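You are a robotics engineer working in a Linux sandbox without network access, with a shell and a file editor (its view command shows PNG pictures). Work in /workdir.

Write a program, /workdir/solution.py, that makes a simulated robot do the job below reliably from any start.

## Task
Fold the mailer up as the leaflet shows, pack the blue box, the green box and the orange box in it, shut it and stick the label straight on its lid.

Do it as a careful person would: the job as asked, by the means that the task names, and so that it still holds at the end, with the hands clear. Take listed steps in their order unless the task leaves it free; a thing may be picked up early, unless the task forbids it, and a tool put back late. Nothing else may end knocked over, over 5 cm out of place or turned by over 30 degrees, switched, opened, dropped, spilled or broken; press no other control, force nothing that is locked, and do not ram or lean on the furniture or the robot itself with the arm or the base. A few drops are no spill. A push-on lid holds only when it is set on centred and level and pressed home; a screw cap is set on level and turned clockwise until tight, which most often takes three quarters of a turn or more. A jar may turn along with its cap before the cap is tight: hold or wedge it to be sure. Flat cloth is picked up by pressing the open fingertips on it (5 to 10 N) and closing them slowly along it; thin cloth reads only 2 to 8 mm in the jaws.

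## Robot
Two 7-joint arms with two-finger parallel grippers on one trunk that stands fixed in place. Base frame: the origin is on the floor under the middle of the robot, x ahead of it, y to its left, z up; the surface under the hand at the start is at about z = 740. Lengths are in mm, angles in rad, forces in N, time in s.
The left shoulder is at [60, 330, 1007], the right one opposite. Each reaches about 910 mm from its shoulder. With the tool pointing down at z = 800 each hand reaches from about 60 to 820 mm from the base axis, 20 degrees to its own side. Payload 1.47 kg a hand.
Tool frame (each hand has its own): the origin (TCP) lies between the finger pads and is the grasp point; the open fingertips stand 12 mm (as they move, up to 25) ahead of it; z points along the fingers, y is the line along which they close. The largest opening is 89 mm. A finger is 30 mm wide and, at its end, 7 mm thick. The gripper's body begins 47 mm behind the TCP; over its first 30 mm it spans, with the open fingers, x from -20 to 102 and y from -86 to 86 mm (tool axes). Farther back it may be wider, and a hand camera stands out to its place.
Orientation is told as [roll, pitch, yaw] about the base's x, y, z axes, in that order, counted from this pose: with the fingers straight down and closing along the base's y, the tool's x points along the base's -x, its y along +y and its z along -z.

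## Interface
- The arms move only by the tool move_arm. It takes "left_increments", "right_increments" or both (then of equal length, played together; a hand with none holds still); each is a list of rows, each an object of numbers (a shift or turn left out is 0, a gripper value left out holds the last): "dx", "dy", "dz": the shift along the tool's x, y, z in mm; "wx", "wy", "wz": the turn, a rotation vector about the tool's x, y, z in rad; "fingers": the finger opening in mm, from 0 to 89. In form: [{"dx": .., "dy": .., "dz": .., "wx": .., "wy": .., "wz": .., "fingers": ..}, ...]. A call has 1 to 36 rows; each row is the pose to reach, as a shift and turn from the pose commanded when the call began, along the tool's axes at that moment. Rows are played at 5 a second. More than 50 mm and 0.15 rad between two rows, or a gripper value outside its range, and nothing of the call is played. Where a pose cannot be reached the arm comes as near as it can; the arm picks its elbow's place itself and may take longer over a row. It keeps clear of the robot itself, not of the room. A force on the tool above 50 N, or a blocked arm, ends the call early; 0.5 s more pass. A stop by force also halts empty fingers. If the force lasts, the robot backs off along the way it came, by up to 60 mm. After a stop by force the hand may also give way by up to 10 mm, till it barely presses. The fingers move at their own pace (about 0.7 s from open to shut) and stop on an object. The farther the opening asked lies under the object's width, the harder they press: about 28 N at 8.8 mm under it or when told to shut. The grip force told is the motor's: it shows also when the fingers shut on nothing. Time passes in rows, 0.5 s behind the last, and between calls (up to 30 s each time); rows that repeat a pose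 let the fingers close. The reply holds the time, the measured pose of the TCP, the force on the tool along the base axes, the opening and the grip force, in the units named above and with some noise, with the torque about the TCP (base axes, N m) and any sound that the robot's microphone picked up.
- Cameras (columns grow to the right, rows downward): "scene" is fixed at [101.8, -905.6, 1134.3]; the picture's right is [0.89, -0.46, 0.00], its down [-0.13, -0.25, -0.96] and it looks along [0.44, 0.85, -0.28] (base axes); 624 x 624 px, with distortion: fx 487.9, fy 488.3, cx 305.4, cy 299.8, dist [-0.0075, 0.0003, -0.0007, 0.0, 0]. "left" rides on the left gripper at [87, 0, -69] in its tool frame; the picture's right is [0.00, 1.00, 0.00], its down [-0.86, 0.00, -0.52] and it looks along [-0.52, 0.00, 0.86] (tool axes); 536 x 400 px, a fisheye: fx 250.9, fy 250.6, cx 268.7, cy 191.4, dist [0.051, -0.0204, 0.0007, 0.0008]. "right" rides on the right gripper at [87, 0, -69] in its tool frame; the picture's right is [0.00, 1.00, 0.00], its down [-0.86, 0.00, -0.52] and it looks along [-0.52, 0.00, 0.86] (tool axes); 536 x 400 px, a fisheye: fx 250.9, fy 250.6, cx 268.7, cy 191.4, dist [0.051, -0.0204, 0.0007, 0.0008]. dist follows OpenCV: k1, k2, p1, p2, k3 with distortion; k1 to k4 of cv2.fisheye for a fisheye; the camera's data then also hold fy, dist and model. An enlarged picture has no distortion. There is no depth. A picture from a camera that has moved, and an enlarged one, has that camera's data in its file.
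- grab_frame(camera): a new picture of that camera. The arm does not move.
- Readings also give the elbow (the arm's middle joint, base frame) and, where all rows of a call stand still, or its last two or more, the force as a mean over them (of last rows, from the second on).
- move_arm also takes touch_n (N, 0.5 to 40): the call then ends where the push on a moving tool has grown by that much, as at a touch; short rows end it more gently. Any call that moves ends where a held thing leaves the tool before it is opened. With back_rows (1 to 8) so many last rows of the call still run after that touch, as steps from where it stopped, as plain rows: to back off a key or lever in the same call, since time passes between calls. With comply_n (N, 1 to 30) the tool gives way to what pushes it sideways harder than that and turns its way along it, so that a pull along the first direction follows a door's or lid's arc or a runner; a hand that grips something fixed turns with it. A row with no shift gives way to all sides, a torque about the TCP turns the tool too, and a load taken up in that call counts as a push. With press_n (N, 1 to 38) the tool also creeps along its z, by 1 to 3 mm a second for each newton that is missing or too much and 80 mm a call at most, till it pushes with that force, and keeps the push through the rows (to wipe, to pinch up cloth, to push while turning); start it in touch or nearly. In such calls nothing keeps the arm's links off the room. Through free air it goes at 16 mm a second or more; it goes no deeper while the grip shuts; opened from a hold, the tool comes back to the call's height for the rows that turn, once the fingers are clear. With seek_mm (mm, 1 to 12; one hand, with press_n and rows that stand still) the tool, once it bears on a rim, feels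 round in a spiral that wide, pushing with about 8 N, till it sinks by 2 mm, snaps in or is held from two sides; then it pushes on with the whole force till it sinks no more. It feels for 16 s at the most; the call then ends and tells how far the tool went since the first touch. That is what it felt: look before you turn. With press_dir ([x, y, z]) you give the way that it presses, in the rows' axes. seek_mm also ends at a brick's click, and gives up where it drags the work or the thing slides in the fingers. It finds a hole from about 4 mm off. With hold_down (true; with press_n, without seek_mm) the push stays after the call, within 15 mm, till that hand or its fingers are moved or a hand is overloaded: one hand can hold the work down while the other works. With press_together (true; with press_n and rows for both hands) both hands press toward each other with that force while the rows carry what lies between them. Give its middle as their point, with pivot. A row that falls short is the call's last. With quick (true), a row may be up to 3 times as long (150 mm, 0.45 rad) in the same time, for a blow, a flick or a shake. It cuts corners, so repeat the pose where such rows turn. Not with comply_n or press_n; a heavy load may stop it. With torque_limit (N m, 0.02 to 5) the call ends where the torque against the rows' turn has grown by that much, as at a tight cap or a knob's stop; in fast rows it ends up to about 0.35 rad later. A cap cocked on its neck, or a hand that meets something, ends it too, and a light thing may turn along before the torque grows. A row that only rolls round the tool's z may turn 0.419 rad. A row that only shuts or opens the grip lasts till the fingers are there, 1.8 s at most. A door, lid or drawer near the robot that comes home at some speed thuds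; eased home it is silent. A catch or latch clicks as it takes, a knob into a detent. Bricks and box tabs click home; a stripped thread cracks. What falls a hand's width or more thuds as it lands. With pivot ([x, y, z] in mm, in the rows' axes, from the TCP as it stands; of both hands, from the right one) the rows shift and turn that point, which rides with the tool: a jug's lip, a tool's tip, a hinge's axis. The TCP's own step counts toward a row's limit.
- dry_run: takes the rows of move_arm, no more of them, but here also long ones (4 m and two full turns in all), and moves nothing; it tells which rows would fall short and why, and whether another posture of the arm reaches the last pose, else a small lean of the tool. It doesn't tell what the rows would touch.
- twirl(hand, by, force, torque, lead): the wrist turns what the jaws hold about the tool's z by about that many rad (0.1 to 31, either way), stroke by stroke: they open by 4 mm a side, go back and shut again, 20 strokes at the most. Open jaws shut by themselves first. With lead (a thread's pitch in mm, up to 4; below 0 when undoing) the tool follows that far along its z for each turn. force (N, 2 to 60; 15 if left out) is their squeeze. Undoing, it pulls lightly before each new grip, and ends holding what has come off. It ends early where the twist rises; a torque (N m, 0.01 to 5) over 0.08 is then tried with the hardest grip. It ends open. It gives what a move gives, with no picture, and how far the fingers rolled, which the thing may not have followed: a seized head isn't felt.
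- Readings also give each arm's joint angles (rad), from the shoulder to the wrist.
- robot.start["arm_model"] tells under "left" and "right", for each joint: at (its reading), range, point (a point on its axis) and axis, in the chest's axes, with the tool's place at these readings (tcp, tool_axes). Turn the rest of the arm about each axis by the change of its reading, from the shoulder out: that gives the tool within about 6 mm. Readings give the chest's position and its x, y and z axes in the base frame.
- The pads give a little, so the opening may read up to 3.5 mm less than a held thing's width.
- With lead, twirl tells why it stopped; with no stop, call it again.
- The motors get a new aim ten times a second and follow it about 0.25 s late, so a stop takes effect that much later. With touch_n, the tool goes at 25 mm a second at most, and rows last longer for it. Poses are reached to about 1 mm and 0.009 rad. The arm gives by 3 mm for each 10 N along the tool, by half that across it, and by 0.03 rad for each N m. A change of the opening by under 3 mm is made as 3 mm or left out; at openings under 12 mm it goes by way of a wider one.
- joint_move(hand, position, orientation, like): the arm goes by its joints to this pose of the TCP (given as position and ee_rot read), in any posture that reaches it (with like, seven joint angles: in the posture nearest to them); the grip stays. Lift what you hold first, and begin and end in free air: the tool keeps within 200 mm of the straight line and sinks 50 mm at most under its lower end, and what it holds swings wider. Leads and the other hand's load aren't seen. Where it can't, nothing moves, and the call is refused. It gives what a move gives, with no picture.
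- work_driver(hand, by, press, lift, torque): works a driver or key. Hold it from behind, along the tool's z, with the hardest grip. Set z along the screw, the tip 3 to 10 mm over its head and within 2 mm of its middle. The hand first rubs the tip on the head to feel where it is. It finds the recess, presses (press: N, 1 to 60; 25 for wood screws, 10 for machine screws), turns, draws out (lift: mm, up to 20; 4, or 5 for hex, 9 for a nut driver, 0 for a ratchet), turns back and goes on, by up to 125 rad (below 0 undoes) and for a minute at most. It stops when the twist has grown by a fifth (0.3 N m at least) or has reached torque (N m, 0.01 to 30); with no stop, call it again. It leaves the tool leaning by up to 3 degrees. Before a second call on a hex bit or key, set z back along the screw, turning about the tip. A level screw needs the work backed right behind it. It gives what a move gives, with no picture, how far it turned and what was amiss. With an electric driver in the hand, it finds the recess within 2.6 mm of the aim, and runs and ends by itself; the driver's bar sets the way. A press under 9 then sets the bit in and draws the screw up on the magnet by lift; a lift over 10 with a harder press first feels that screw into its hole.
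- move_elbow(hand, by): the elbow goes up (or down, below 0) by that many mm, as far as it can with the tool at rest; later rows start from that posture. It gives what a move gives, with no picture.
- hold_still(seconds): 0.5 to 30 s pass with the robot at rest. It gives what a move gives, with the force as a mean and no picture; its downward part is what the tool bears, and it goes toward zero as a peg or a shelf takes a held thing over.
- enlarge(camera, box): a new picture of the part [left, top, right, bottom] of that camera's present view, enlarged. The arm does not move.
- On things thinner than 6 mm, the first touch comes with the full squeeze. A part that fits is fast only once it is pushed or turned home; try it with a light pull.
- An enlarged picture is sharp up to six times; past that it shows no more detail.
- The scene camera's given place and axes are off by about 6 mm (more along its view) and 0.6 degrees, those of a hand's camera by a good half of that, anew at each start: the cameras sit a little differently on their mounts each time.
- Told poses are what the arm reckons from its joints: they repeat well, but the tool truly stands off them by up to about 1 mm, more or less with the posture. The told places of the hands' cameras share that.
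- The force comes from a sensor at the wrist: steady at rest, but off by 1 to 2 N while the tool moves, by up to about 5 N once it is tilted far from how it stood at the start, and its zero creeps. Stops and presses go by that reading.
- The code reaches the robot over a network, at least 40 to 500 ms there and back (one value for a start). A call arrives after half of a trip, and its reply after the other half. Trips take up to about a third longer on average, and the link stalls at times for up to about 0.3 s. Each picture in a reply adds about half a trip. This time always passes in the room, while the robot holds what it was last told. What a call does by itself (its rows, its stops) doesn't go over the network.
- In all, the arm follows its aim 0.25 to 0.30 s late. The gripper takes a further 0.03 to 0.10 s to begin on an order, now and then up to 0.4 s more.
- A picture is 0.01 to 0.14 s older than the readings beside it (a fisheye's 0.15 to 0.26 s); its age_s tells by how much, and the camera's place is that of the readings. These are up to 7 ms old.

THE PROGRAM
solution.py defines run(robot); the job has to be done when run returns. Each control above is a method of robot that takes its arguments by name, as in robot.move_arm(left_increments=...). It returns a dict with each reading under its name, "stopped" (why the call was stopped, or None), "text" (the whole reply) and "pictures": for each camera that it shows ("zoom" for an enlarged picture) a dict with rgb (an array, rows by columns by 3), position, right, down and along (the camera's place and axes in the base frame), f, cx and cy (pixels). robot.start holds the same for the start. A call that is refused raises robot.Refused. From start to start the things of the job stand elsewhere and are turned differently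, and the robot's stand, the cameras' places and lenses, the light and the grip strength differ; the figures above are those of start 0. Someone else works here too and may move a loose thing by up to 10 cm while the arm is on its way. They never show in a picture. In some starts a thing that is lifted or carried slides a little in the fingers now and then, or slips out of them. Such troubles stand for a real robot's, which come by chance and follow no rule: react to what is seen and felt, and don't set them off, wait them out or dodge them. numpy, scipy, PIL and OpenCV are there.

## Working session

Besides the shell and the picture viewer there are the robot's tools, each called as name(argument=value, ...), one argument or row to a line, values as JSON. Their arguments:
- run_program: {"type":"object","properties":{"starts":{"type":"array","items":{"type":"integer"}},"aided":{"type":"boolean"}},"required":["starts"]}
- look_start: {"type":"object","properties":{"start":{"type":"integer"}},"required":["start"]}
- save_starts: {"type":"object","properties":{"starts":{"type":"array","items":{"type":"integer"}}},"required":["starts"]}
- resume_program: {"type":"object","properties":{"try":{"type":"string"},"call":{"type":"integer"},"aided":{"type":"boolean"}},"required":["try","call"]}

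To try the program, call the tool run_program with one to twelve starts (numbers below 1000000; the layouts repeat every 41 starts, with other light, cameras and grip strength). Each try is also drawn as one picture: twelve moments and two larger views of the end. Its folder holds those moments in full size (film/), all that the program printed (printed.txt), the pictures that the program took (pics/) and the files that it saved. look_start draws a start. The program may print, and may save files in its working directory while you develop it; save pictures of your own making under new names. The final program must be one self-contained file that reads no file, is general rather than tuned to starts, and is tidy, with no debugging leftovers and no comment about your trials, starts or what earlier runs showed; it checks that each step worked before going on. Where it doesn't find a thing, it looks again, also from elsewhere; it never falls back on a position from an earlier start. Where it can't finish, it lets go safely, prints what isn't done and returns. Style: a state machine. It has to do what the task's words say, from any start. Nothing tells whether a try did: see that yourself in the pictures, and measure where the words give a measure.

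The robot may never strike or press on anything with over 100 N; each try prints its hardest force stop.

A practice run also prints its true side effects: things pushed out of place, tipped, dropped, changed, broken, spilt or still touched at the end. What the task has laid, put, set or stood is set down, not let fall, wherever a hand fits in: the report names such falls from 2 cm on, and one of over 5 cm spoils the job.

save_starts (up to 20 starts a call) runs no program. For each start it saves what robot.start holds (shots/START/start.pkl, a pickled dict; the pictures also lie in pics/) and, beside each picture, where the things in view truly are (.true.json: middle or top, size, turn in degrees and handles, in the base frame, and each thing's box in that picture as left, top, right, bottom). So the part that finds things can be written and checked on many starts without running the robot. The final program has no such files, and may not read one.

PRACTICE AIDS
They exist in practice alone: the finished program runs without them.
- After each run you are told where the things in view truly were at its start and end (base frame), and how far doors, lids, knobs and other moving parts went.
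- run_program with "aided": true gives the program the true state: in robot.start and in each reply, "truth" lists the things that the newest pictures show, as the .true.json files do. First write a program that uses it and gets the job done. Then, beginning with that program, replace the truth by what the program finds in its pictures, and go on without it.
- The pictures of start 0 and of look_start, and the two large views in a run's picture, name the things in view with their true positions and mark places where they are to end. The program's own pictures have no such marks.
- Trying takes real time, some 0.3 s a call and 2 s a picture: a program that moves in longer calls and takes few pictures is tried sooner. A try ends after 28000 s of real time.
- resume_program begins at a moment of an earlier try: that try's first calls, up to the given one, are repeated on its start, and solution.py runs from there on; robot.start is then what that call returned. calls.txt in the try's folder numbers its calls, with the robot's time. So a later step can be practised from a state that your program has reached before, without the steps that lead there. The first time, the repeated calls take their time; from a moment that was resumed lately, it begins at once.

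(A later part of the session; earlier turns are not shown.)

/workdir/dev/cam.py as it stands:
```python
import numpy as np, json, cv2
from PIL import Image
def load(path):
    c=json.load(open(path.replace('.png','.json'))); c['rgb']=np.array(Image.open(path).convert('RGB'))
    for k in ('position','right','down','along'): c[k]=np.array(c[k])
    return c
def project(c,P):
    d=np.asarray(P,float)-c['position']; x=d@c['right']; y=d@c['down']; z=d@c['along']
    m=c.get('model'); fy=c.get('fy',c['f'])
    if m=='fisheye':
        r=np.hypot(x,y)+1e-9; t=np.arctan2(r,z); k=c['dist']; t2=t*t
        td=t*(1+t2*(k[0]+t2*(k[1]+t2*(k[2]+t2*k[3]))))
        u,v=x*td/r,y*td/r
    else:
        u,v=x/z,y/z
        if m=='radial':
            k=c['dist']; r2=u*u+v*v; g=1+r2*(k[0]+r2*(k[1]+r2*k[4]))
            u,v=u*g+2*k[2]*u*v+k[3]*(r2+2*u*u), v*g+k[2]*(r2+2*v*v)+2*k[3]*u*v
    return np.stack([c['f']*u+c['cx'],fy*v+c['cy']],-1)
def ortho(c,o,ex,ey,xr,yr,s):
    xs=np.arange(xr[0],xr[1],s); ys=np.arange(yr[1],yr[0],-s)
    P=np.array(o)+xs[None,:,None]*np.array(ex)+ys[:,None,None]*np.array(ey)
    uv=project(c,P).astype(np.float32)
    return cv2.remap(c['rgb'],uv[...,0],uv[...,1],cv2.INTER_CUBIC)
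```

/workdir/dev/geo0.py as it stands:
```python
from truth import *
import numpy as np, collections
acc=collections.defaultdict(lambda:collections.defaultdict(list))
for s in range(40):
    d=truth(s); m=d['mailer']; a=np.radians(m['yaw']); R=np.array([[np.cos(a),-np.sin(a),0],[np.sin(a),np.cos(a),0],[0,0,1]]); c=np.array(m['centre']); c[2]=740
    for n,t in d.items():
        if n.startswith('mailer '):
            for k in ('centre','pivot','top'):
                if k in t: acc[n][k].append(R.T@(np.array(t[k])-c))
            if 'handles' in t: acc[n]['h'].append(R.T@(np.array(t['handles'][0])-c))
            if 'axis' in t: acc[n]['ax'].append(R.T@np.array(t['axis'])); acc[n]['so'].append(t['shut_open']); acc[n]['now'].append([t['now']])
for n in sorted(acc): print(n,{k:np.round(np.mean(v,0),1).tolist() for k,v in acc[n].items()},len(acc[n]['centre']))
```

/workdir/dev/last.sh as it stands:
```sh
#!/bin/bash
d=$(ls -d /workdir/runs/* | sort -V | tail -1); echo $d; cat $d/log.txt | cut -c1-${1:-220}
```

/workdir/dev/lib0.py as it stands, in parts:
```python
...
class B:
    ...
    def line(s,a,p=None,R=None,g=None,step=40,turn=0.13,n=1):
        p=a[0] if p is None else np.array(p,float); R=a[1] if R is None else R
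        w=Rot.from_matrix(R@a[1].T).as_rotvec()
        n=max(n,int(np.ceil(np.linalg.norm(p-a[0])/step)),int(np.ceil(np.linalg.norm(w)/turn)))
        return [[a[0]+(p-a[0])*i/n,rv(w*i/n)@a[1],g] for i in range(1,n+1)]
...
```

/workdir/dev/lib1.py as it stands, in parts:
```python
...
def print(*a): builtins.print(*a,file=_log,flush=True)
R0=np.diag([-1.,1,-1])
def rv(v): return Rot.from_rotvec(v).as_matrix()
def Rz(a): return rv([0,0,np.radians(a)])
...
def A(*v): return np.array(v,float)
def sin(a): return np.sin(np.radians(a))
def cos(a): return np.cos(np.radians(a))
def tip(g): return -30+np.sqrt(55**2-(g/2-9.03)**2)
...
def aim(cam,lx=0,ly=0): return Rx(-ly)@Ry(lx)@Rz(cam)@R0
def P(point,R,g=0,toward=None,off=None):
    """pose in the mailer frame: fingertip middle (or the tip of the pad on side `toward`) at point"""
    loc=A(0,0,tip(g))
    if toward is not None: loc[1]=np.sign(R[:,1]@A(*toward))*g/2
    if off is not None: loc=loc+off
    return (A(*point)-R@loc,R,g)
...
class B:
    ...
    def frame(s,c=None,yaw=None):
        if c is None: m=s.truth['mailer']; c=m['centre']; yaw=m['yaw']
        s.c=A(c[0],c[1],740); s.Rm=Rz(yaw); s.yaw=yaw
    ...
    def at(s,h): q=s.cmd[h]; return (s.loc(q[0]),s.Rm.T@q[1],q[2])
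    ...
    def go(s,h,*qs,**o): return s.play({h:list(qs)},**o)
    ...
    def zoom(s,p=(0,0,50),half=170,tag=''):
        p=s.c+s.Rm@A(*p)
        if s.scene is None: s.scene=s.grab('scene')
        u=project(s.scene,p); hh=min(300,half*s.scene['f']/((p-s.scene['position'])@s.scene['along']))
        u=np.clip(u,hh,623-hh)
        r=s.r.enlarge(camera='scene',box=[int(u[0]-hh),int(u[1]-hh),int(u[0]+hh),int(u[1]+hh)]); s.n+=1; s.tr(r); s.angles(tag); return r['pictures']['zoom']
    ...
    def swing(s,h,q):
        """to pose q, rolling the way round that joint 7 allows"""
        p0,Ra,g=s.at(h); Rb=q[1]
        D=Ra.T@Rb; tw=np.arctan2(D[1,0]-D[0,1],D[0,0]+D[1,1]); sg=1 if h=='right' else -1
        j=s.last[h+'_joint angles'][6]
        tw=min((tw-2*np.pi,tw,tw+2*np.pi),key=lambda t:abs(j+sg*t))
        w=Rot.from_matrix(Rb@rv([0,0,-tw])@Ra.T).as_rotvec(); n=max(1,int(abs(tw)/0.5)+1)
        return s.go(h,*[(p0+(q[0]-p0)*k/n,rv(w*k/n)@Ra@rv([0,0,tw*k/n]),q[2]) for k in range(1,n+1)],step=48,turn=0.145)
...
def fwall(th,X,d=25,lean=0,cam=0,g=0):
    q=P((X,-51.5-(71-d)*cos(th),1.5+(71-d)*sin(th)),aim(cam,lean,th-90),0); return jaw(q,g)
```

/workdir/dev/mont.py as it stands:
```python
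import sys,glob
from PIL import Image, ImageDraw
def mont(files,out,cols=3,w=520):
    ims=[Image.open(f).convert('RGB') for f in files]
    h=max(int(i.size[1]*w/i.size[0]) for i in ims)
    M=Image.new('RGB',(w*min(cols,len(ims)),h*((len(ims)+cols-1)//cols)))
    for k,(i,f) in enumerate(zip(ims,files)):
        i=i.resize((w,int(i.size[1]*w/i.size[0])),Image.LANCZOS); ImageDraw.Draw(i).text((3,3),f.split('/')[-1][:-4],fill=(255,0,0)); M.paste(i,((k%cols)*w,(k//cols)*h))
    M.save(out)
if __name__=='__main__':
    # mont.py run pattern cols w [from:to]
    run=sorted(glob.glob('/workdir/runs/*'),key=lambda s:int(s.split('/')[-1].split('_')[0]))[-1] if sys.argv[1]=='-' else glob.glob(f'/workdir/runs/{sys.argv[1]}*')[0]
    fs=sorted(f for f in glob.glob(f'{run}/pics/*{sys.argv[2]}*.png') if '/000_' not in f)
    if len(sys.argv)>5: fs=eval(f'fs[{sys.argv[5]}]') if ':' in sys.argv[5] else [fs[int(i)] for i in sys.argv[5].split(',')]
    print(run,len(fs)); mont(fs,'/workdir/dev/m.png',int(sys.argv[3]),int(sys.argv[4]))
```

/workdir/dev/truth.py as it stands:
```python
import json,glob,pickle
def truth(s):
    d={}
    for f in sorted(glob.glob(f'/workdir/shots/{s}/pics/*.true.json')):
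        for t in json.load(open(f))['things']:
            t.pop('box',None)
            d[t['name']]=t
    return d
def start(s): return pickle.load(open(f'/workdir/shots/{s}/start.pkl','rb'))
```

```bash
cd /workdir; cat > dev/e6.py <<'E'
def run(robot):
    b=B(robot); b.frame()
    b.go('left',P((-330,0,300),aim(90),89))
    for x,y in ((0,0),(130,-60),(130,40),(80,180),(-130,0)):
        R=aim(90,0,-31.2)
        cam=A(x,y,230); p=cam-R@A(87,0,-69)
        b.swing('right',(p,R,89)); b.go('right',b.at('right'))
        b.r.enlarge(camera='right',box=[138,61,398,321])
E
cat dev/lib1.py dev/e6.py > solution.py; python3 dev/geo0.py
```

```text
mailer back wall {'centre': [0.0, 87.1, 1.0], 'pivot': [0.0, 51.4, 1.0], 'ax': [1.0, 0.0, 0.0], 'so': [90.0, 0.0], 'now': [0.0]} 32
mailer front wall {'centre': [0.0, -86.8, 1.1], 'pivot': [0.1, -51.6, 1.1], 'ax': [-1.0, -0.0, 0.0], 'so': [90.0, 0.0], 'now': [0.0]} 29
mailer inside {'top': [-0.0, 3.9, 3.0]} 0
mailer left back ear {'centre': [-112.7, 85.3, 1.0], 'pivot': [-89.9, 87.6, 1.0], 'h': [-129.4, 81.5, 1.0], 'ax': [-0.0, 1.0, 0.0], 'so': [90.0, 0.0], 'now': [0.0]} 27
mailer left front ear {'centre': [-112.7, -85.6, 1.1], 'pivot': [-89.8, -87.9, 1.1], 'h': [-129.1, -82.0, 1.1], 'ax': [-0.0, 1.0, 0.0], 'so': [90.0, 0.0], 'now': [0.0]} 21
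mailer left inner wall {'centre': [-205.7, -0.3, 1.0], 'pivot': [-171.0, -0.1, 1.0], 'h': [-233.1, -0.1, 1.0], 'ax': [-0.0, 1.0, 0.0], 'so': [90.0, 0.0], 'now': [0.0]} 23
mailer left lid wing {'centre': [-108.0, 171.5, 1.1], 'pivot': [-82.0, 170.8, 1.1], 'h': [-135.8, 180.6, 1.1], 'ax': [-0.0, 1.0, 0.0], 'so': [90.0, 0.0], 'now': [0.0]} 20
mailer left outer wall {'centre': [-128.9, -0.1, 1.1], 'pivot': [-93.2, -0.2, 1.1], 'ax': [-0.0, 1.0, 0.0], 'so': [90.0, 0.0], 'now': [0.0]} 23
mailer left wall top {'centre': [-167.7, -0.3, 1.1], 'pivot': [-164.3, -0.3, 1.1], 'ax': [-0.0, 1.0, 0.0], 'so': [90.0, 0.0], 'now': [0.0]} 25
mailer lid {'centre': [0.1, 172.3, 1.0], 'pivot': [0.1, 122.4, 1.0], 'ax': [1.0, 0.0, 0.0], 'so': [90.0, 0.0], 'now': [0.0]} 28
mailer right back ear {'centre': [112.7, 85.4, 1.0], 'pivot': [90.0, 87.7, 1.0], 'h': [129.4, 81.7, 1.0], 'ax': [0.0, -1.0, 0.0], 'so': [90.0, 0.0], 'now': [0.0]} 28
mailer right front ear {'centre': [112.8, -85.7, 1.1], 'pivot': [90.0, -87.8, 1.1], 'h': [129.5, -81.8, 1.1], 'ax': [-0.0, -1.0, 0.0], 'so': [90.0, 0.0], 'now': [0.0]} 27
mailer right inner wall {'centre': [205.9, -0.5, 1.1], 'pivot': [171.2, -0.4, 1.1], 'h': [233.4, -0.6, 1.1], 'ax': [-0.0, -1.0, 0.0], 'so': [90.0, 0.0], 'now': [0.0]} 17
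mailer right lid wing {'centre': [108.0, 171.6, 1.0], 'pivot': [81.9, 170.8, 1.0], 'h': [136.0, 180.7, 1.0], 'ax': [0.0, -1.0, 0.0], 'so': [90.0, 0.0], 'now': [0.0]} 23
mailer right outer wall {'centre': [129.1, 0.0, 1.1], 'pivot': [93.3, -0.2, 1.1], 'ax': [0.0, -1.0, 0.0], 'so': [90.0, 0.0], 'now': [0.0]} 30
mailer right wall top {'centre': [168.0, -0.4, 1.1], 'pivot': [164.4, -0.3, 1.1], 'ax': [-0.0, -1.0, 0.0], 'so': [90.0, 0.0], 'now': [0.0]} 22
mailer tuck flap {'centre': [-0.3, 254.0, 1.0], 'pivot': [-0.2, 222.1, 1.0], 'h': [-0.2, 278.0, 1.0], 'ax': [1.0, 0.0, 0.0], 'so': [90.0, 0.0], 'now': [0.0]} 14
```

run_program(
  starts=[12],
  aided=true,
)

```text
start 12: the program ran to its end; ended at 21 s after 16 calls; force stops 0; side effects: none; picture: runs/020_start12/film.png
truly, at the start (base frame, mm): mailer middle [434.0, 20.0, 741.0], turned -87.0 degrees; blue box middle [360.0, 339.0, 748.0], turned -10.0 degrees; mailer inside top [438.0, 20.0, 743.0], turned -87.0 degrees; green box middle [389.0, 405.0, 748.0], turned 3.0 degrees; orange box middle [527.0, 235.0, 748.0], turned -66.0 degrees; label middle [474.0, -331.0, 800.0], turned -63.0 degrees; mailer left inner wall middle [422.0, 225.0, 741.0], turned to -0.0 degrees (shut 90.0, open 0.0); mailer left wall top middle [424.0, 187.0, 741.0], turned to -0.0 degrees (shut 90.0, open 0.0); mailer left outer wall middle [427.0, 149.0, 741.0], turned to -0.0 degrees (shut 90.0, open 0.0); mailer left back ear middle [513.0, 137.0, 741.0], turned to 0.0 degrees (shut 90.0, open 0.0); mailer left front ear middle [342.0, 128.0, 741.0], turned to -0.0 degrees (shut 90.0, open 0.0); mailer left lid wing middle [599.0, 137.0, 741.0], turned to 0.0 degrees (shut 90.0, open 0.0); mailer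 right front ear middle [354.0, -98.0, 741.0], turned to -0.0 degrees (shut 90.0, open 0.0); mailer right outer wall middle [441.0, -109.0, 741.0], turned to -0.0 degrees (shut 90.0, open 0.0); mailer back wall middle [521.0, 25.0, 741.0], turned to -0.0 degrees (shut 90.0, open 0.0); mailer front wall middle [347.0, 15.0, 741.0], turned to 0.0 degrees (shut 90.0, open 0.0)
truly, at the end (base frame, mm): mailer middle [434.0, 20.0, 741.0], turned -87.0 degrees; blue box middle [360.0, 339.0, 748.0], turned -10.0 degrees; mailer inside top [438.0, 20.0, 743.0], turned -87.0 degrees; green box middle [389.0, 405.0, 748.0], turned 3.0 degrees; orange box middle [527.0, 235.0, 748.0], turned -66.0 degrees; label middle [474.0, -331.0, 800.0], turned -63.0 degrees; mailer left back ear middle [513.0, 137.0, 741.0], turned to 0.0 degrees (shut 90.0, open 0.0); mailer left lid wing middle [599.0, 137.0, 741.0], turned to 0.0 degrees (shut 90.0, open 0.0); mailer left outer wall middle [427.0, 149.0, 741.0], turned to -0.0 degrees (shut 90.0, open 0.0); mailer left wall top middle [424.0, 187.0, 741.0], turned to -0.0 degrees (shut 90.0, open 0.0); mailer back wall middle [521.0, 25.0, 741.0], turned to -0.0 degrees (shut 90.0, open 0.0); mailer left inner wall middle [422.0, 225.0, 741.0], turned to -0.0 degrees (shut 90.0, open 0.0); mailer lid middle [606.0, 29.0, 741.0], turned to -0.0 degrees (shut 90.0, open 0.0); mailer tuck flap middle [687.0, 34.0, 741.0], turned to -0.0 degrees (shut 90.0, open 0.0); mailer left front ear middle [342.0, 128.0, 741.0], turned to -0.0 degrees (shut 90.0, open 0.0); mailer front wall middle [347.0, 15.0, 741.0], turned to 0.0 degrees (shut 90.0, open 0.0)
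truly, parts that move: mailer left inner wall turns from 90 (shut) to 0 (open) degrees: -0 at the start, -0 to -0 on the way, -0 at the end; mailer left wall top turns from 90 (shut) to 0 (open) degrees: -0 at the start, -0 to -0 on the way, -0 at the end; mailer left outer wall turns from 90 (shut) to 0 (open) degrees: -0 at the start, -0 to -0 on the way, -0 at the end; mailer left back ear turns from 90 (shut) to 0 (open) degrees: 0 at the start, 0 to 0 on the way, 0 at the end; mailer left front ear turns from 90 (shut) to 0 (open) degrees: -0 at the start, -0 to -0 on the way, -0 at the end; mailer left lid wing turns from 90 (shut) to 0 (open) degrees: 0 at the start, 0 to 0 on the way, 0 at the end; mailer right front ear turns from 90 (shut) to 0 (open) degrees: -0 at the start, -0 to -0 on the way, -0 at the end; mailer right outer wall turns from 90 (shut) to 0 (open) degrees: -0 at the start, -0 to -0 on the way, -0 at the end
```

```bash
cd /workdir; dev/last.sh; python3 dev/mont.py - zoom 3 500
```

```text
/workdir/runs/020_start12
/workdir/runs/020_start12 5
```

View /workdir/dev/m.png

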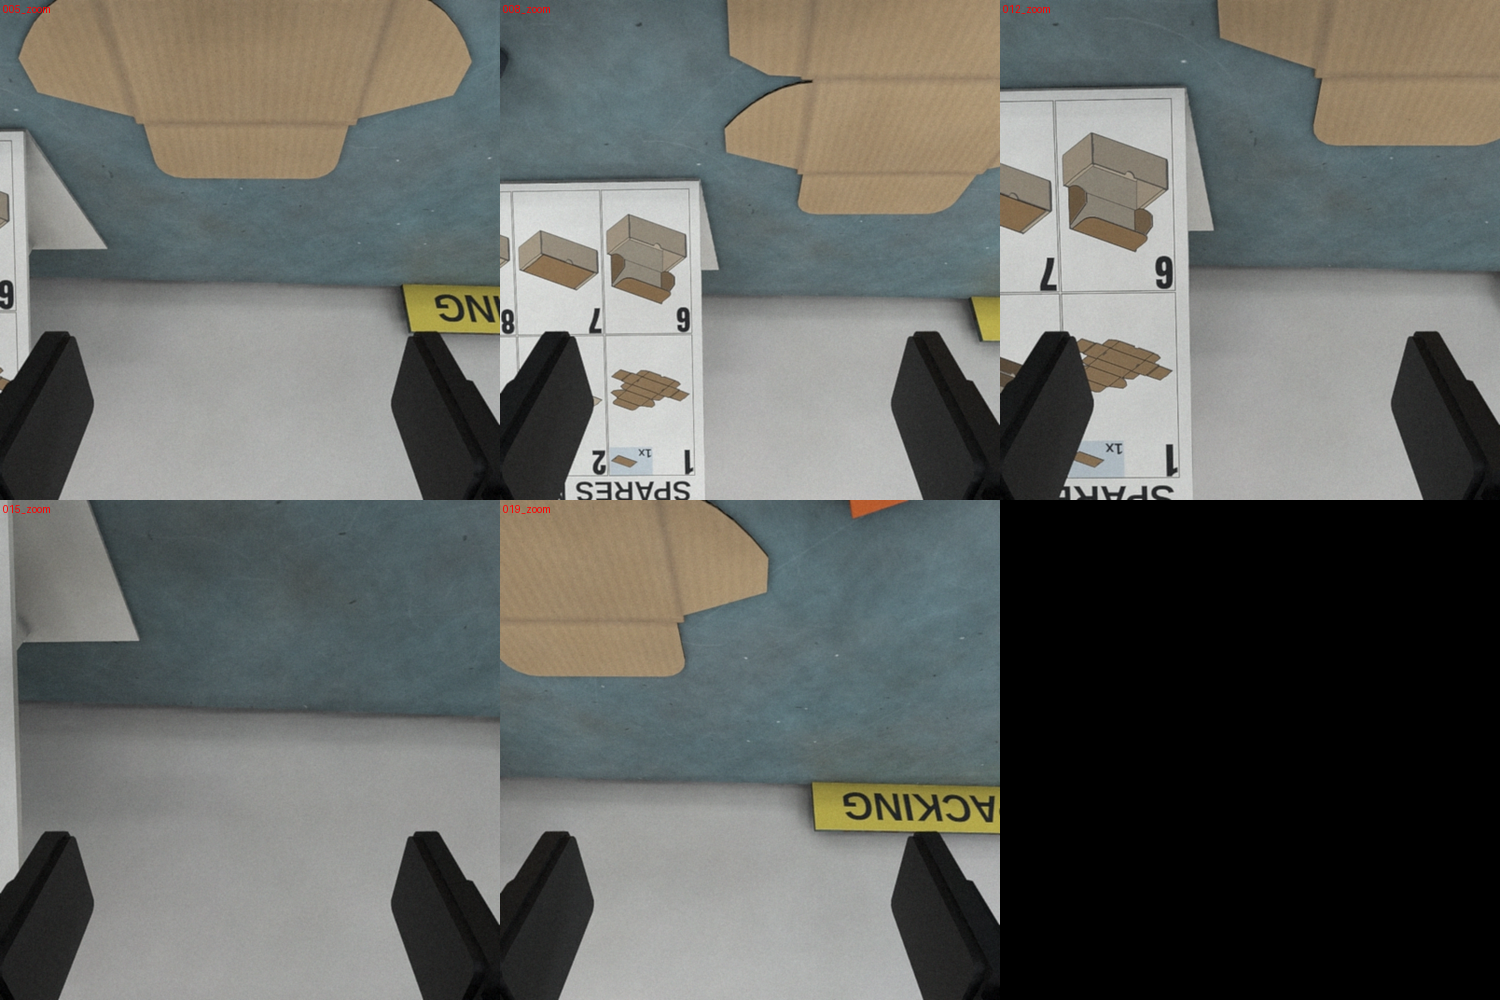

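```bash
cd /workdir; sed -i 's/aim(90,0,-31.2)/aim(90,0,31.2)/; s/((0,0),(130,-60),(130,40),(80,180),(-130,0))/((0,-60),(130,-70),(150,30),(80,150),(-130,0))/; s/cam=A(x,y,230)/cam=A(x,y,220)/' dev/e6.py; cat dev/lib1.py dev/e6.py > solution.py
```

```text
(no output)
```

run_program(
  starts=[12],
)

```text
start 12: the program crashed; ended at 0 s after 0 calls; force stops 0; side effects: none; picture: runs/021_start12/film.png
truly, at the start (base frame, mm): mailer middle [434.0, 20.0, 741.0], turned -87.0 degrees; blue box middle [360.0, 339.0, 748.0], turned -10.0 degrees; mailer inside top [438.0, 20.0, 743.0], turned -87.0 degrees; green box middle [389.0, 405.0, 748.0], turned 3.0 degrees; orange box middle [527.0, 235.0, 748.0], turned -66.0 degrees; label middle [474.0, -331.0, 800.0], turned -63.0 degrees; mailer left inner wall middle [422.0, 225.0, 741.0], turned to -0.0 degrees (shut 90.0, open 0.0); mailer left wall top middle [424.0, 187.0, 741.0], turned to -0.0 degrees (shut 90.0, open 0.0); mailer left outer wall middle [427.0, 149.0, 741.0], turned to -0.0 degrees (shut 90.0, open 0.0); mailer left back ear middle [513.0, 137.0, 741.0], turned to 0.0 degrees (shut 90.0, open 0.0); mailer left front ear middle [342.0, 128.0, 741.0], turned to -0.0 degrees (shut 90.0, open 0.0); mailer left lid wing middle [599.0, 137.0, 741.0], turned to 0.0 degrees (shut 90.0, open 0.0); mailer right front ear middle [354.0, -98.0, 741.0], turned to -0.0 degrees (shut 90.0, open 0.0); mailer right outer wall middle [441.0, -109.0, 741.0], turned to -0.0 degrees (shut 90.0, open 0.0); mailer back wall middle [521.0, 25.0, 741.0], turned to -0.0 degrees (shut 90.0, open 0.0); mailer front wall middle [347.0, 15.0, 741.0], turned to 0.0 degrees (shut 90.0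, open 0.0)
truly, at the end (base frame, mm): mailer middle [434.0, 20.0, 741.0], turned -87.0 degrees; blue box middle [360.0, 339.0, 748.0], turned -10.0 degrees; mailer inside top [438.0, 20.0, 743.0], turned -87.0 degrees; green box middle [389.0, 405.0, 748.0], turned 3.0 degrees; orange box middle [527.0, 235.0, 748.0], turned -66.0 degrees; label middle [474.0, -331.0, 800.0], turned -63.0 degrees; mailer left inner wall middle [422.0, 225.0, 741.0], turned to -0.0 degrees (shut 90.0, open 0.0); mailer left wall top middle [424.0, 187.0, 741.0], turned to -0.0 degrees (shut 90.0, open 0.0); mailer left outer wall middle [427.0, 149.0, 741.0], turned to -0.0 degrees (shut 90.0, open 0.0); mailer left back ear middle [513.0, 137.0, 741.0], turned to 0.0 degrees (shut 90.0, open 0.0); mailer left front ear middle [342.0, 128.0, 741.0], turned to -0.0 degrees (shut 90.0, open 0.0); mailer left lid wing middle [599.0, 137.0, 741.0], turned to 0.0 degrees (shut 90.0, open 0.0); mailer right front ear middle [354.0, -98.0, 741.0], turned to -0.0 degrees (shut 90.0, open 0.0); mailer right outer wall middle [441.0, -109.0, 741.0], turned to -0.0 degrees (shut 90.0, open 0.0); mailer back wall middle [521.0, 25.0, 741.0], turned to -0.0 degrees (shut 90.0, open 0.0); mailer front wall middle [347.0, 15.0, 741.0], turned to 0.0 degrees (shut 90.0, open 0.0)
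truly, parts that move: mailer left inner wall turns from 90 (shut) to 0 (open) degrees: -0 at the start, -0 to -0 on the way, -0 at the end; mailer left wall top turns from 90 (shut) to 0 (open) degrees: -0 at the start, -0 to -0 on the way, -0 at the end; mailer left outer wall turns from 90 (shut) to 0 (open) degrees: -0 at the start, -0 to -0 on the way, -0 at the end; mailer left back ear turns from 90 (shut) to 0 (open) degrees: 0 at the start, 0 to 0 on the way, 0 at the end; mailer left front ear turns from 90 (shut) to 0 (open) degrees: -0 at the start, -0 to -0 on the way, -0 at the end; mailer left lid wing turns from 90 (shut) to 0 (open) degrees: 0 at the start, 0 to 0 on the way, 0 at the end; mailer right front ear turns from 90 (shut) to 0 (open) degrees: -0 at the start, -0 to -0 on the way, -0 at the end; mailer right outer wall turns from 90 (shut) to 0 (open) degrees: -0 at the start, -0 to -0 on the way, -0 at the end
Traceback (most recent call last):
  File "solution.py", line 126, in run
    b=B(robot); b.frame()
                ~~~~~~~^^
  File "solution.py", line 37, in frame
    if c is None: m=s.truth['mailer']; c=m['centre']; yaw=m['yaw']
                    ~~~~~~~^^^^^^^^^^
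KeyError: 'mailer'
```

```bash
cd /workdir; dev/last.sh; cat > dev/t1.py <<'E'
import sys,glob; sys.path.insert(0,'dev')
from cam import *
fs=sorted(glob.glob('runs/021*/pics/*zoom.png'))
a=np.radians(-87); ex=[np.cos(a),np.sin(a),0]; ey=[-np.sin(a),np.cos(a),0]
ims=[]
for f,(xr,yr) in zip([fs[1],fs[2],fs[3]],[((60,250),(-130,10)),((60,250),(-10,130)),((20,210),(110,250))]):
    c=load(f); s=0.25
    im=ortho(c,[434,20,743],ex,ey,xr,yr,s).copy()
    for x in range(xr[0],xr[1],10):
        u=int((x-xr[0])/s); cv2.line(im,(u,0),(u,im.shape[0]),(255,255,255) if x%50==0 else (0,0,0),1) if x%50==0 else cv2.line(im,(u,0),(u,8),(255,255,0),1)
        if x%50==0: cv2.putText(im,str(x),(u+2,20),0,0.45,(255,255,0))
    for y in range(yr[0],yr[1],10):
        v=int((yr[1]-y)/s); cv2.line(im,(0,v),(im.shape[1] if y%50==0 else 8,v),(255,255,255),1)
        if y%50==0: cv2.putText(im,str(y),(10,v-2),0,0.45,(255,255,0))
    ims.append(im)
M=np.zeros((1120,1520,3),np.uint8); M[560:,:760]=ims[0]; M[:560,:760]=ims[1]; M[:560,760:]=ims[2]
Image.fromarray(M).save('dev/o.png')
E
python3 dev/t1.py
```

```text
/workdir/runs/021_start12Traceback (most recent call last):
  File "/workdir/dev/t1.py", line 6, in <module>
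    for f,(xr,yr) in zip([fs[1],fs[2],fs[3]],[((60,250),(-130,10)),((60,250),(-10,130)),((20,210),(110,250))]):
                          ~~^^^
IndexError: list index out of range
```

View /workdir/dev/o.png

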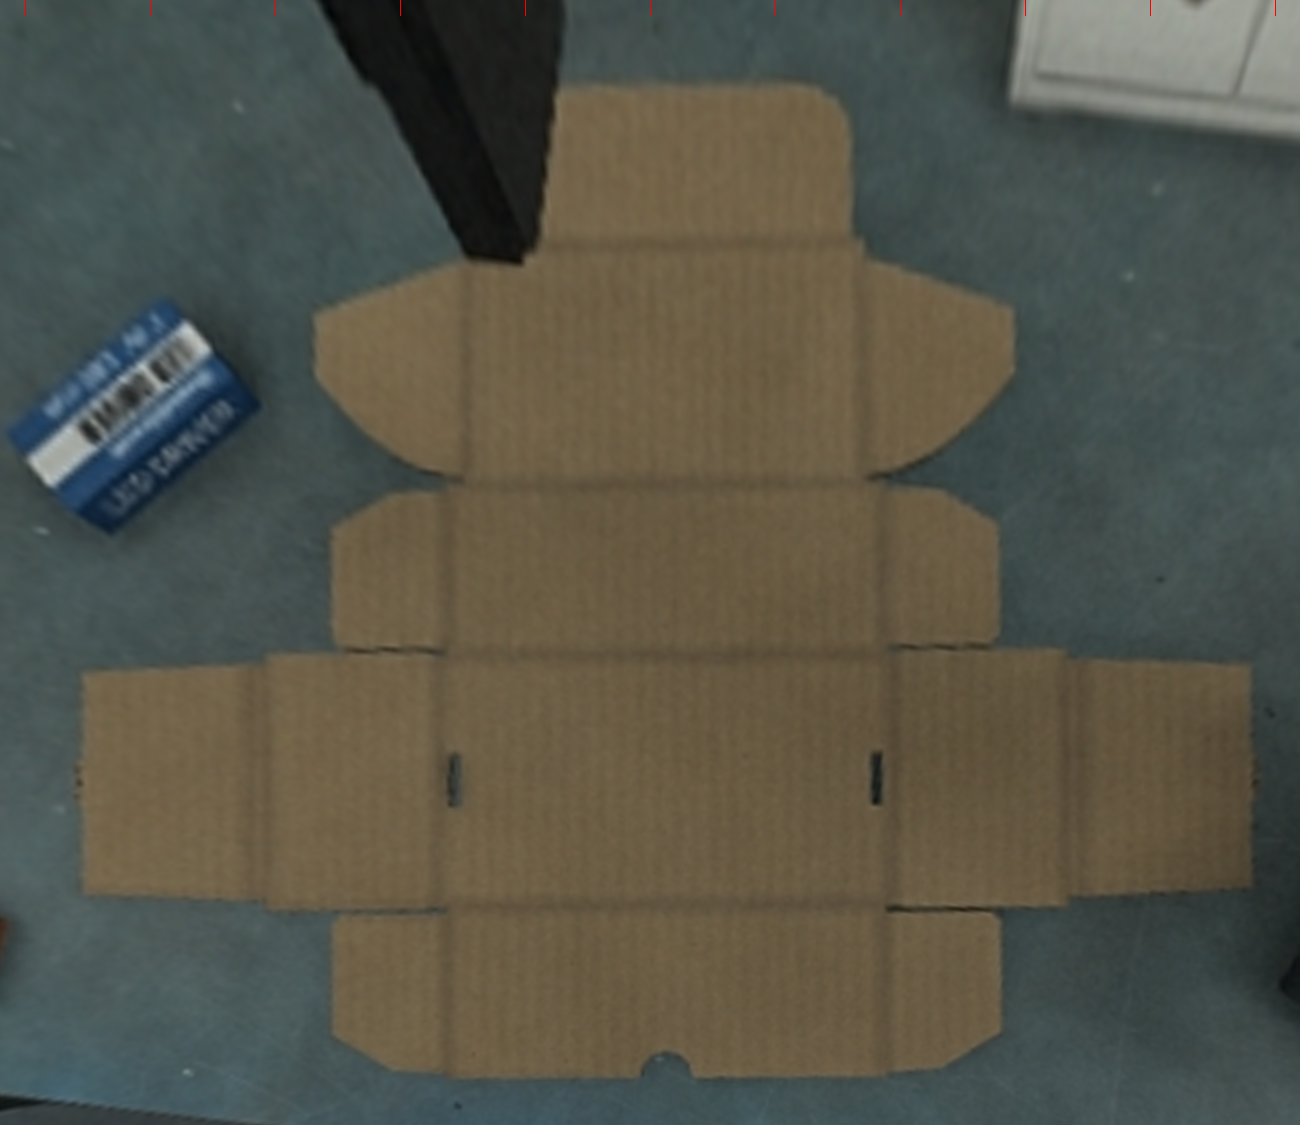

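run_program(
  starts=[12],
  aided=true,
)

```text
start 12: the program ran to its end; ended at 16 s after 16 calls; force stops 0; side effects: none; picture: runs/022_start12/film.png
truly, at the start (base frame, mm): mailer middle [434.0, 20.0, 741.0], turned -87.0 degrees; blue box middle [360.0, 339.0, 748.0], turned -10.0 degrees; mailer inside top [438.0, 20.0, 743.0], turned -87.0 degrees; green box middle [389.0, 405.0, 748.0], turned 3.0 degrees; orange box middle [527.0, 235.0, 748.0], turned -66.0 degrees; label middle [474.0, -331.0, 800.0], turned -63.0 degrees; mailer left inner wall middle [422.0, 225.0, 741.0], turned to -0.0 degrees (shut 90.0, open 0.0); mailer left wall top middle [424.0, 187.0, 741.0], turned to -0.0 degrees (shut 90.0, open 0.0); mailer left outer wall middle [427.0, 149.0, 741.0], turned to -0.0 degrees (shut 90.0, open 0.0); mailer left back ear middle [513.0, 137.0, 741.0], turned to 0.0 degrees (shut 90.0, open 0.0); mailer left front ear middle [342.0, 128.0, 741.0], turned to -0.0 degrees (shut 90.0, open 0.0); mailer left lid wing middle [599.0, 137.0, 741.0], turned to 0.0 degrees (shut 90.0, open 0.0); mailer right front ear middle [354.0, -98.0, 741.0], turned to -0.0 degrees (shut 90.0, open 0.0); mailer right outer wall middle [441.0, -109.0, 741.0], turned to -0.0 degrees (shut 90.0, open 0.0); mailer back wall middle [521.0, 25.0, 741.0], turned to -0.0 degrees (shut 90.0, open 0.0); mailer front wall middle [347.0, 15.0, 741.0], turned to 0.0 degrees (shut 90.0, open 0.0)
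truly, at the end (base frame, mm): mailer middle [434.0, 20.0, 741.0], turned -87.0 degrees; blue box middle [360.0, 339.0, 748.0], turned -10.0 degrees; mailer inside top [438.0, 20.0, 743.0], turned -87.0 degrees; green box middle [389.0, 405.0, 748.0], turned 3.0 degrees; orange box middle [527.0, 235.0, 748.0], turned -66.0 degrees; label middle [474.0, -331.0, 800.0], turned -63.0 degrees; mailer left back ear middle [513.0, 137.0, 741.0], turned to 0.0 degrees (shut 90.0, open 0.0); mailer left outer wall middle [427.0, 149.0, 741.0], turned to -0.0 degrees (shut 90.0, open 0.0); mailer back wall middle [521.0, 25.0, 741.0], turned to -0.0 degrees (shut 90.0, open 0.0); mailer left wall top middle [424.0, 187.0, 741.0], turned to -0.0 degrees (shut 90.0, open 0.0); mailer left lid wing middle [599.0, 137.0, 741.0], turned to 0.0 degrees (shut 90.0, open 0.0); mailer left inner wall middle [422.0, 225.0, 741.0], turned to -0.0 degrees (shut 90.0, open 0.0); mailer lid middle [606.0, 29.0, 741.0], turned to -0.0 degrees (shut 90.0, open 0.0); mailer left front ear middle [342.0, 128.0, 741.0], turned to -0.0 degrees (shut 90.0, open 0.0); mailer front wall middle [347.0, 15.0, 741.0], turned to 0.0 degrees (shut 90.0, open 0.0); mailer right back ear middle [525.0, -88.0, 741.0], turned to 0.0 degrees (shut 90.0, open 0.0)
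truly, parts that move: mailer left inner wall turns from 90 (shut) to 0 (open) degrees: -0 at the start, -0 to -0 on the way, -0 at the end; mailer left wall top turns from 90 (shut) to 0 (open) degrees: -0 at the start, -0 to -0 on the way, -0 at the end; mailer left outer wall turns from 90 (shut) to 0 (open) degrees: -0 at the start, -0 to -0 on the way, -0 at the end; mailer left back ear turns from 90 (shut) to 0 (open) degrees: 0 at the start, 0 to 0 on the way, 0 at the end; mailer left front ear turns from 90 (shut) to 0 (open) degrees: -0 at the start, -0 to -0 on the way, -0 at the end; mailer left lid wing turns from 90 (shut) to 0 (open) degrees: 0 at the start, 0 to 0 on the way, 0 at the end; mailer right front ear turns from 90 (shut) to 0 (open) degrees: -0 at the start, -0 to -0 on the way, -0 at the end; mailer right outer wall turns from 90 (shut) to 0 (open) degrees: -0 at the start, -0 to -0 on the way, -0 at the end
```

```bash
cd /workdir; dev/last.sh; sed -i 's/021/022/' dev/t1.py; python3 dev/t1.py
```

```text
/workdir/runs/022_start12
NOTE #8 right [-36.2, -24.3, 0.1] [0.0, -0.2, -0.0] [0.37, 1.258, 0.01, 0.372, 0.171, 2.023, -2.784] ['right hand out of reach, approached as far as the arm can: row 3 (row 3: the arm is stretched; short by 44.0 mm and 0
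NOTE #10 right [24.0, -45.0, 0.7] [0.2, -0.1, 0.1] [0.616, 1.239, 0.199, 0.431, 0.15, 1.906, -2.452] ['right hand out of reach, approached as far as the arm can: row 5 (row 5: the arm is stretched; short by 9.0 mm and 0.
```

View /workdir/dev/o.png

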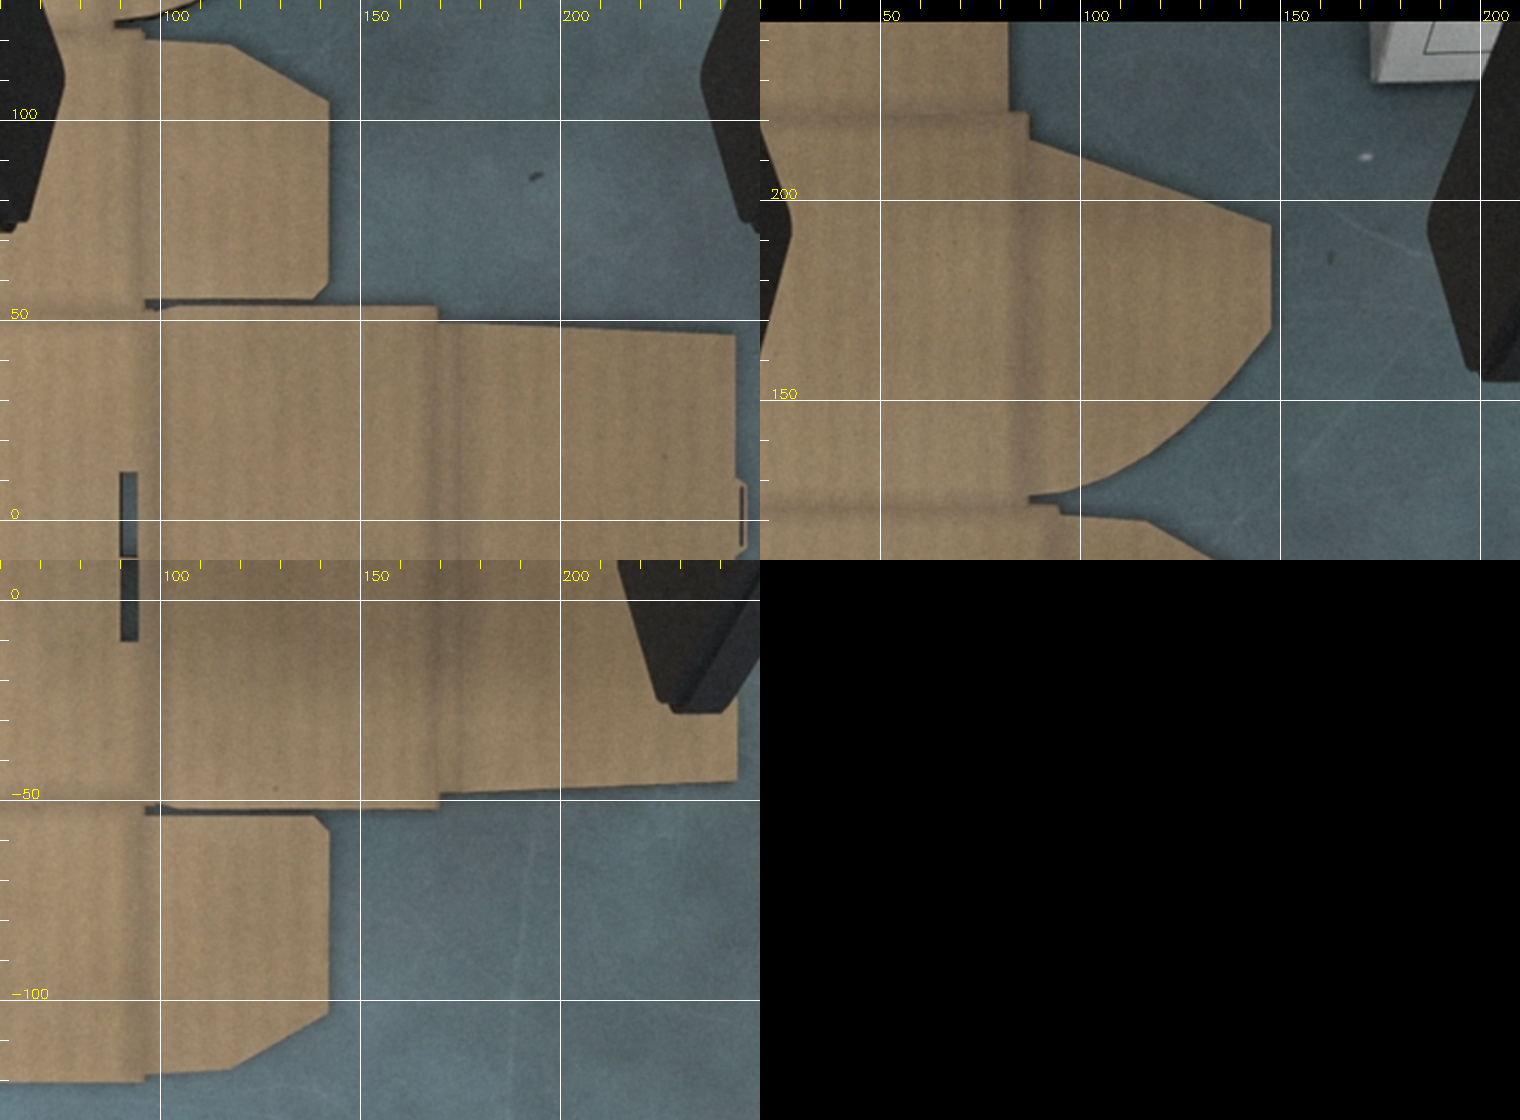

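```bash
cd /workdir
cat > dev/geo.py <<'E'
import numpy as np, cv2, re
src=open('/workdir/dev/lib1.py').read()
exec(re.sub(r"_log=.*\ndef print.*\n","",src))
EAR=[(90,54.3),(133.5,54.3),(137.5,58.3),(137.5,103.5),(112.5,118),(90,119.3)]
WING=[(82,125),(91,126),(100,129),(113,136),(126,148),(143,167),(143,193),(82,214)]
def rect(x0,x1,y0,y1): return [(x0,y0),(x1,y0),(x1,y1),(x0,y1)]
def fl(p,sx=1,sy=1): return [(sx*x,sy*y) for x,y in p]
T={'base':(None,None,None,rect(-93.2,93.2,-51.5,51.5)),
 'fw':('base',(0,-51.5),(-1,0),rect(-90,90,-122,-51.5)),'bw':('base',(0,51.5),(1,0),rect(-90,90,51.5,122.4)),
 'lid':('bw',(0,122.4),(1,0),rect(-82,82,122.4,222.1)),'tf':('lid',(0,222.1),(1,0),[(-78,222.1),(78,222.1),(78,270),(73,281),(62,286),(-62,286),(-73,281),(-78,270)])}
for n,s in (('r',1),('l',-1)):
    T[n+'fe']=('fw',(90*s,0),(0,-s),fl(EAR,s,-1)); T[n+'be']=('bw',(90*s,0),(0,-s),fl(EAR,s)); T[n+'lw']=('lid',(82*s,0),(0,-s),fl(WING,s))
    T[n+'ow']=('base',(93.2*s,0),(0,-s),fl(rect(93.2,164.3,-52.8,52.8),s)); T[n+'wt']=(n+'ow',(164.3*s,0),(0,-s),fl(rect(164.3,171,-48.7,48.7),s))
    T[n+'iw']=(n+'wt',(171*s,0),(0,-s),fl([(171,-48.7),(239.5,-45.8),(242.5,-9),(242.5,9),(239.5,45.8),(171,48.7)],s))
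def panels(ang):
    F={}
    for n,(par,pt,ax,poly) in T.items():
        if par is None: F[n]=(np.eye(3),np.zeros(3)); continue
        R,t=F[par]; Q=rv(A(*ax,0)*np.radians(ang.get(n,0))); c=A(*pt,1.5)
        F[n]=(R@Q,t+R@(c-Q@c))
    return F
def on(ang,n,x,y,z=1.5): R,t=panels(ang)[n]; return R@A(x,y,z)+t
def _box(x,y,z,s=4):
    g=[np.linspace(a,b,max(2,int(abs(b-a)/s)+2)) for a,b in (x,y,z)]
    P=np.stack(np.meshgrid(*g,indexing='ij'),-1); m=np.ones(P.shape[:3],bool); m[1:-1,1:-1,1:-1]=False
    return P[m]
def _bar(a,b,w,r,s=4):
    a,b=A(*a),A(*b); L=np.linalg.norm(b-a); u=(b-a)/L; B=_box((-w,w),(-r,r),(-r*.5,L+r*.5),s)
    return np.stack([B[:,0],a[0]+B[:,2]*u[0]+B[:,1]*u[1],a[1]+B[:,2]*u[1]-B[:,1]*u[0]],-1)
_c={}
def hand_local(g):
    g=round(g)
    if g in _c: return _c[g]
    t=tip(g); H={}; h=g/2
    d=np.arcsin((h-9)/55)-np.radians(40.2); el=A(35,-91)+A(49*np.cos(d)+18*np.sin(d),-49*np.sin(d)+18*np.cos(d))
    f=np.vstack([_box((-12,12),(h,h+6),(t-4,t),3),_box((-16,16),(h,h+6),(t-45,t-4),3),_box((-8.5,8.5),(h+6,h+11.5),(t-45,t-5),3)])
    k=np.vstack([_bar((h+11,t-46),(h+26,t-61),11,6),_bar((h+26,t-61),el,7,5),_bar(el,(35,-91),7,5),_bar((h+11,t-46),(20,-76),10,4)])
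    m=A(1,-1,1); H['f+']=f; H['f-']=f*m; H['kn']=np.vstack([k,k*m])
    b=_box((-1,1),(-1,1),(0,1),0.1); w=np.minimum(1,b[:,2]*2.2)
    H['body']=np.stack([b[:,0]*(20+14*w),b[:,1]*(48-8*b[:,2]**2),-47-93*b[:,2]],-1)
    a=np.linspace(0,2*np.pi,24)[:,None]; z=np.linspace(-140,-290,16)[None]
    H['wrist']=np.stack([42*np.cos(a)+0*z,42*np.sin(a)+0*z,z+0*a],-1).reshape(-1,3)
    H['box']=_box((-55,-32),(-17,17),(-115,-70),6)
    cb=_bar((32,-128),(92,-88),7,7,6)[:,[1,0,2]]
    H['cam']=np.vstack([_box((77,110),(-15,15),(-100,-60),6),cb])
    _c[g]=H; return H
def hand(q): return {k:q[0]+v@q[1].T for k,v in hand_local(q[2]).items()}
def pdist(P,poly):
    V=np.array(poly,float); E=np.roll(V,-1,0)-V; D=P[:,None]-V
    t=np.clip((D*E).sum(-1)/(E*E).sum(-1),0,1); d=np.linalg.norm(D-t[...,None]*E,axis=-1).min(1)
    cr=E[:,0]*D[...,1]-E[:,1]*D[...,0]; ins=(cr>=0).all(1)|(cr<=0).all(1)
    return np.where(ins,0,d)
def check(q,ang,other=None,lim=8,skip=()):
    H=hand(q); out=[]
    for n,(R,t) in panels(ang).items():
        for k,Pn in H.items():
            if n in skip or (n,k[0]) in skip: continue
            L=(Pn-t)@R; m=abs(L[:,2]-1.5)<lim+2
            if not m.any(): continue
            L=L[m]; d=np.hypot(pdist(L[:,:2],T[n][3]),np.maximum(abs(L[:,2]-1.5)-1.5,0)).min()
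            if d<lim: out.append('%s/%s %.0f'%(k,n,d))
    for k,Pn in H.items():
        if Pn[:,2].min()<lim: out.append('%s/table %.0f'%(k,Pn[:,2].min()))
    if other is not None:
        from scipy.spatial import cKDTree
        O=hand(other)
        best=min((cKDTree(v).query(w)[0].min(),k,j) for k,v in O.items() for j,w in H.items())
        if best[0]<30: out.append('%s/OTHER-%s %.0f'%(best[2],best[1],best[0]))
    return out
def draw(items,view=(30,35),s=1.1,size=380,cols=4,centre=(30,0,70),out='/workdir/dev/o.png'):
    ims=[]
    for qs,ang in items:
        for v in (view if isinstance(view,list) else [view]):
            az,el=v; d=A(sin(az)*cos(el),-cos(az)*cos(el),sin(el)); ex=A(cos(az),sin(az),0); ey=np.cross(d,ex)
            pr=lambda P:np.stack([size/2+s*(P-centre)@ex,size/2-s*(P-centre)@ey],-1)
            im=np.full((size,size,3),255,np.uint8); pts=[];col=[]
            for n,(R,t) in panels(ang).items():
                V=np.array(T[n][3],float); g=np.stack(np.meshgrid(*[np.arange(V[:,i].min(),V[:,i].max()+.1,1) for i in (0,1)]),-1).reshape(-1,2); g=g[pdist(g,V)==0]
                Pn=np.c_[g,np.full(len(g),1.5)]@R.T+t; pts.append(Pn); col.append(np.tile(A(90,150,200)*(.6+.4*abs(R[:,2]@A(.3,-.5,.8))),(len(g),1)))
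                for a,b in zip(V,np.roll(V,-1,0)):
                    e=np.c_[np.linspace(a,b,150),np.full(150,1.5)]@R.T+t+d; pts.append(e); col.append(np.zeros((150,3)))
            for i,q in enumerate(qs):
                for k,Pn in hand(q).items(): pts.append(Pn); col.append(np.tile({'f':(0,0,200),'k':(0,130,0),'c':(200,0,0)}.get(k[0],(150,150,150)),(len(Pn),1)))
            Pn=np.vstack(pts); C=np.vstack(col); o=np.argsort(Pn@d); u=pr(Pn[o]).astype(int); m=(u>=0).all(1)&(u<size-1).all(1); u=u[m]; C=C[o][m]
            u4=(u[:,None]+np.array([(0,0),(1,0),(0,1),(1,1)])).reshape(-1,2); im[u4[:,1],u4[:,0]]=np.repeat(C,4,0)
            ims.append(im)
    while len(ims)%cols: ims.append(ims[0]*0)
    cv2.imwrite(out,np.vstack([np.hstack(ims[i:i+cols]) for i in range(0,len(ims),cols)]))
E
python3 - <<'E'
s=open('/workdir/dev/lib1.py').read()
s+='''TIPS=np.array([(x,y,z) for sx in (1,-1) for sy in (1,-1) for x,y,z in ((12*sx,6*sy,0),(16*sx,6*sy,-4),(8.5*sx,11.5*sy,-5))],float)
def poke(point,n,R):
    """shut fingers touch, with their foremost corner, the plane through point whose normal n looks at the hand"""
    n=A(*n); return P(A(*point)-n*(TIPS@R.T@n).min(),R,0)
def tilted(az,tilt,cam):
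    """hand's top leans by tilt toward the compass direction az (0 = +x, 90 = +y)"""
    return rv(A(-sin(az),cos(az),0)*np.radians(tilt))@Rz(cam)@R0
'''
open('/workdir/dev/lib1.py','w').write(s)
E
cat > dev/t2.py <<'E'
from geo import *
def ear(al,sy,R,r=38,z=16):
    u=A(cos(al),-sy*sin(al),0); n=A(sin(al),sy*cos(al),0)
    return poke(A(90,51.5*sy,z)+r*u+1.5*n,n,R)
hold=fwall(90,-50,25,-25,180)
items=[]
for al,az,ti in ((-10,50,55),(0,50,55),(20,40,55),(45,25,55),(70,5,52),(90,-5,48),(115,-15,40),(135,-25,35)):
    ang=dict(fw=90,bw=90,rbe=max(al,0)); q=ear(al,1,tilted(az,ti,az))
    print(al,check(q,ang,hold)); items.append(([q,hold],ang))
draw(items,view=(70,25))
E
cd dev; python3 t2.py
```

```text
-10 ['f-/rbe 7', 'f+/table 5', 'f-/table 5']
0 ['f+/rbe 4', 'f-/rbe 0', 'f+/table 5', 'f-/table 5']
20 ['f+/rbe 3', 'f-/rbe 0', 'cam/rlw 2', 'f+/row 3', 'f-/row 2', 'f+/table 5', 'f-/table 5']
45 ['f+/rbe 2', 'f-/rbe 0', 'cam/rlw 0', 'f+/row 2', 'f-/row 2', 'f+/table 5', 'f-/table 5']
70 ['f+/rbe 2', 'f-/rbe 0', 'f+/row 3', 'f-/row 3', 'f+/table 6', 'f-/table 6']
90 ['kn/rfe 6', 'f+/rbe 1', 'f-/rbe 0', 'f+/row 4', 'f-/row 4', 'f+/table 7', 'f-/table 7']
115 ['f+/base 5', 'f-/base 5', 'kn/rfe 0', 'body/rfe 1', 'f+/rbe 0', 'f-/rbe 1', 'body/rlw 3', 'f+/row 5', 'f-/row 5']
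135 ['f+/base 6', 'f-/base 6', 'kn/fw 0', 'body/fw 4', 'cam/lid 4', 'kn/rfe 0', 'body/rfe 0', 'f+/rbe 0', 'f-/rbe 2', 'body/rlw 3']
```

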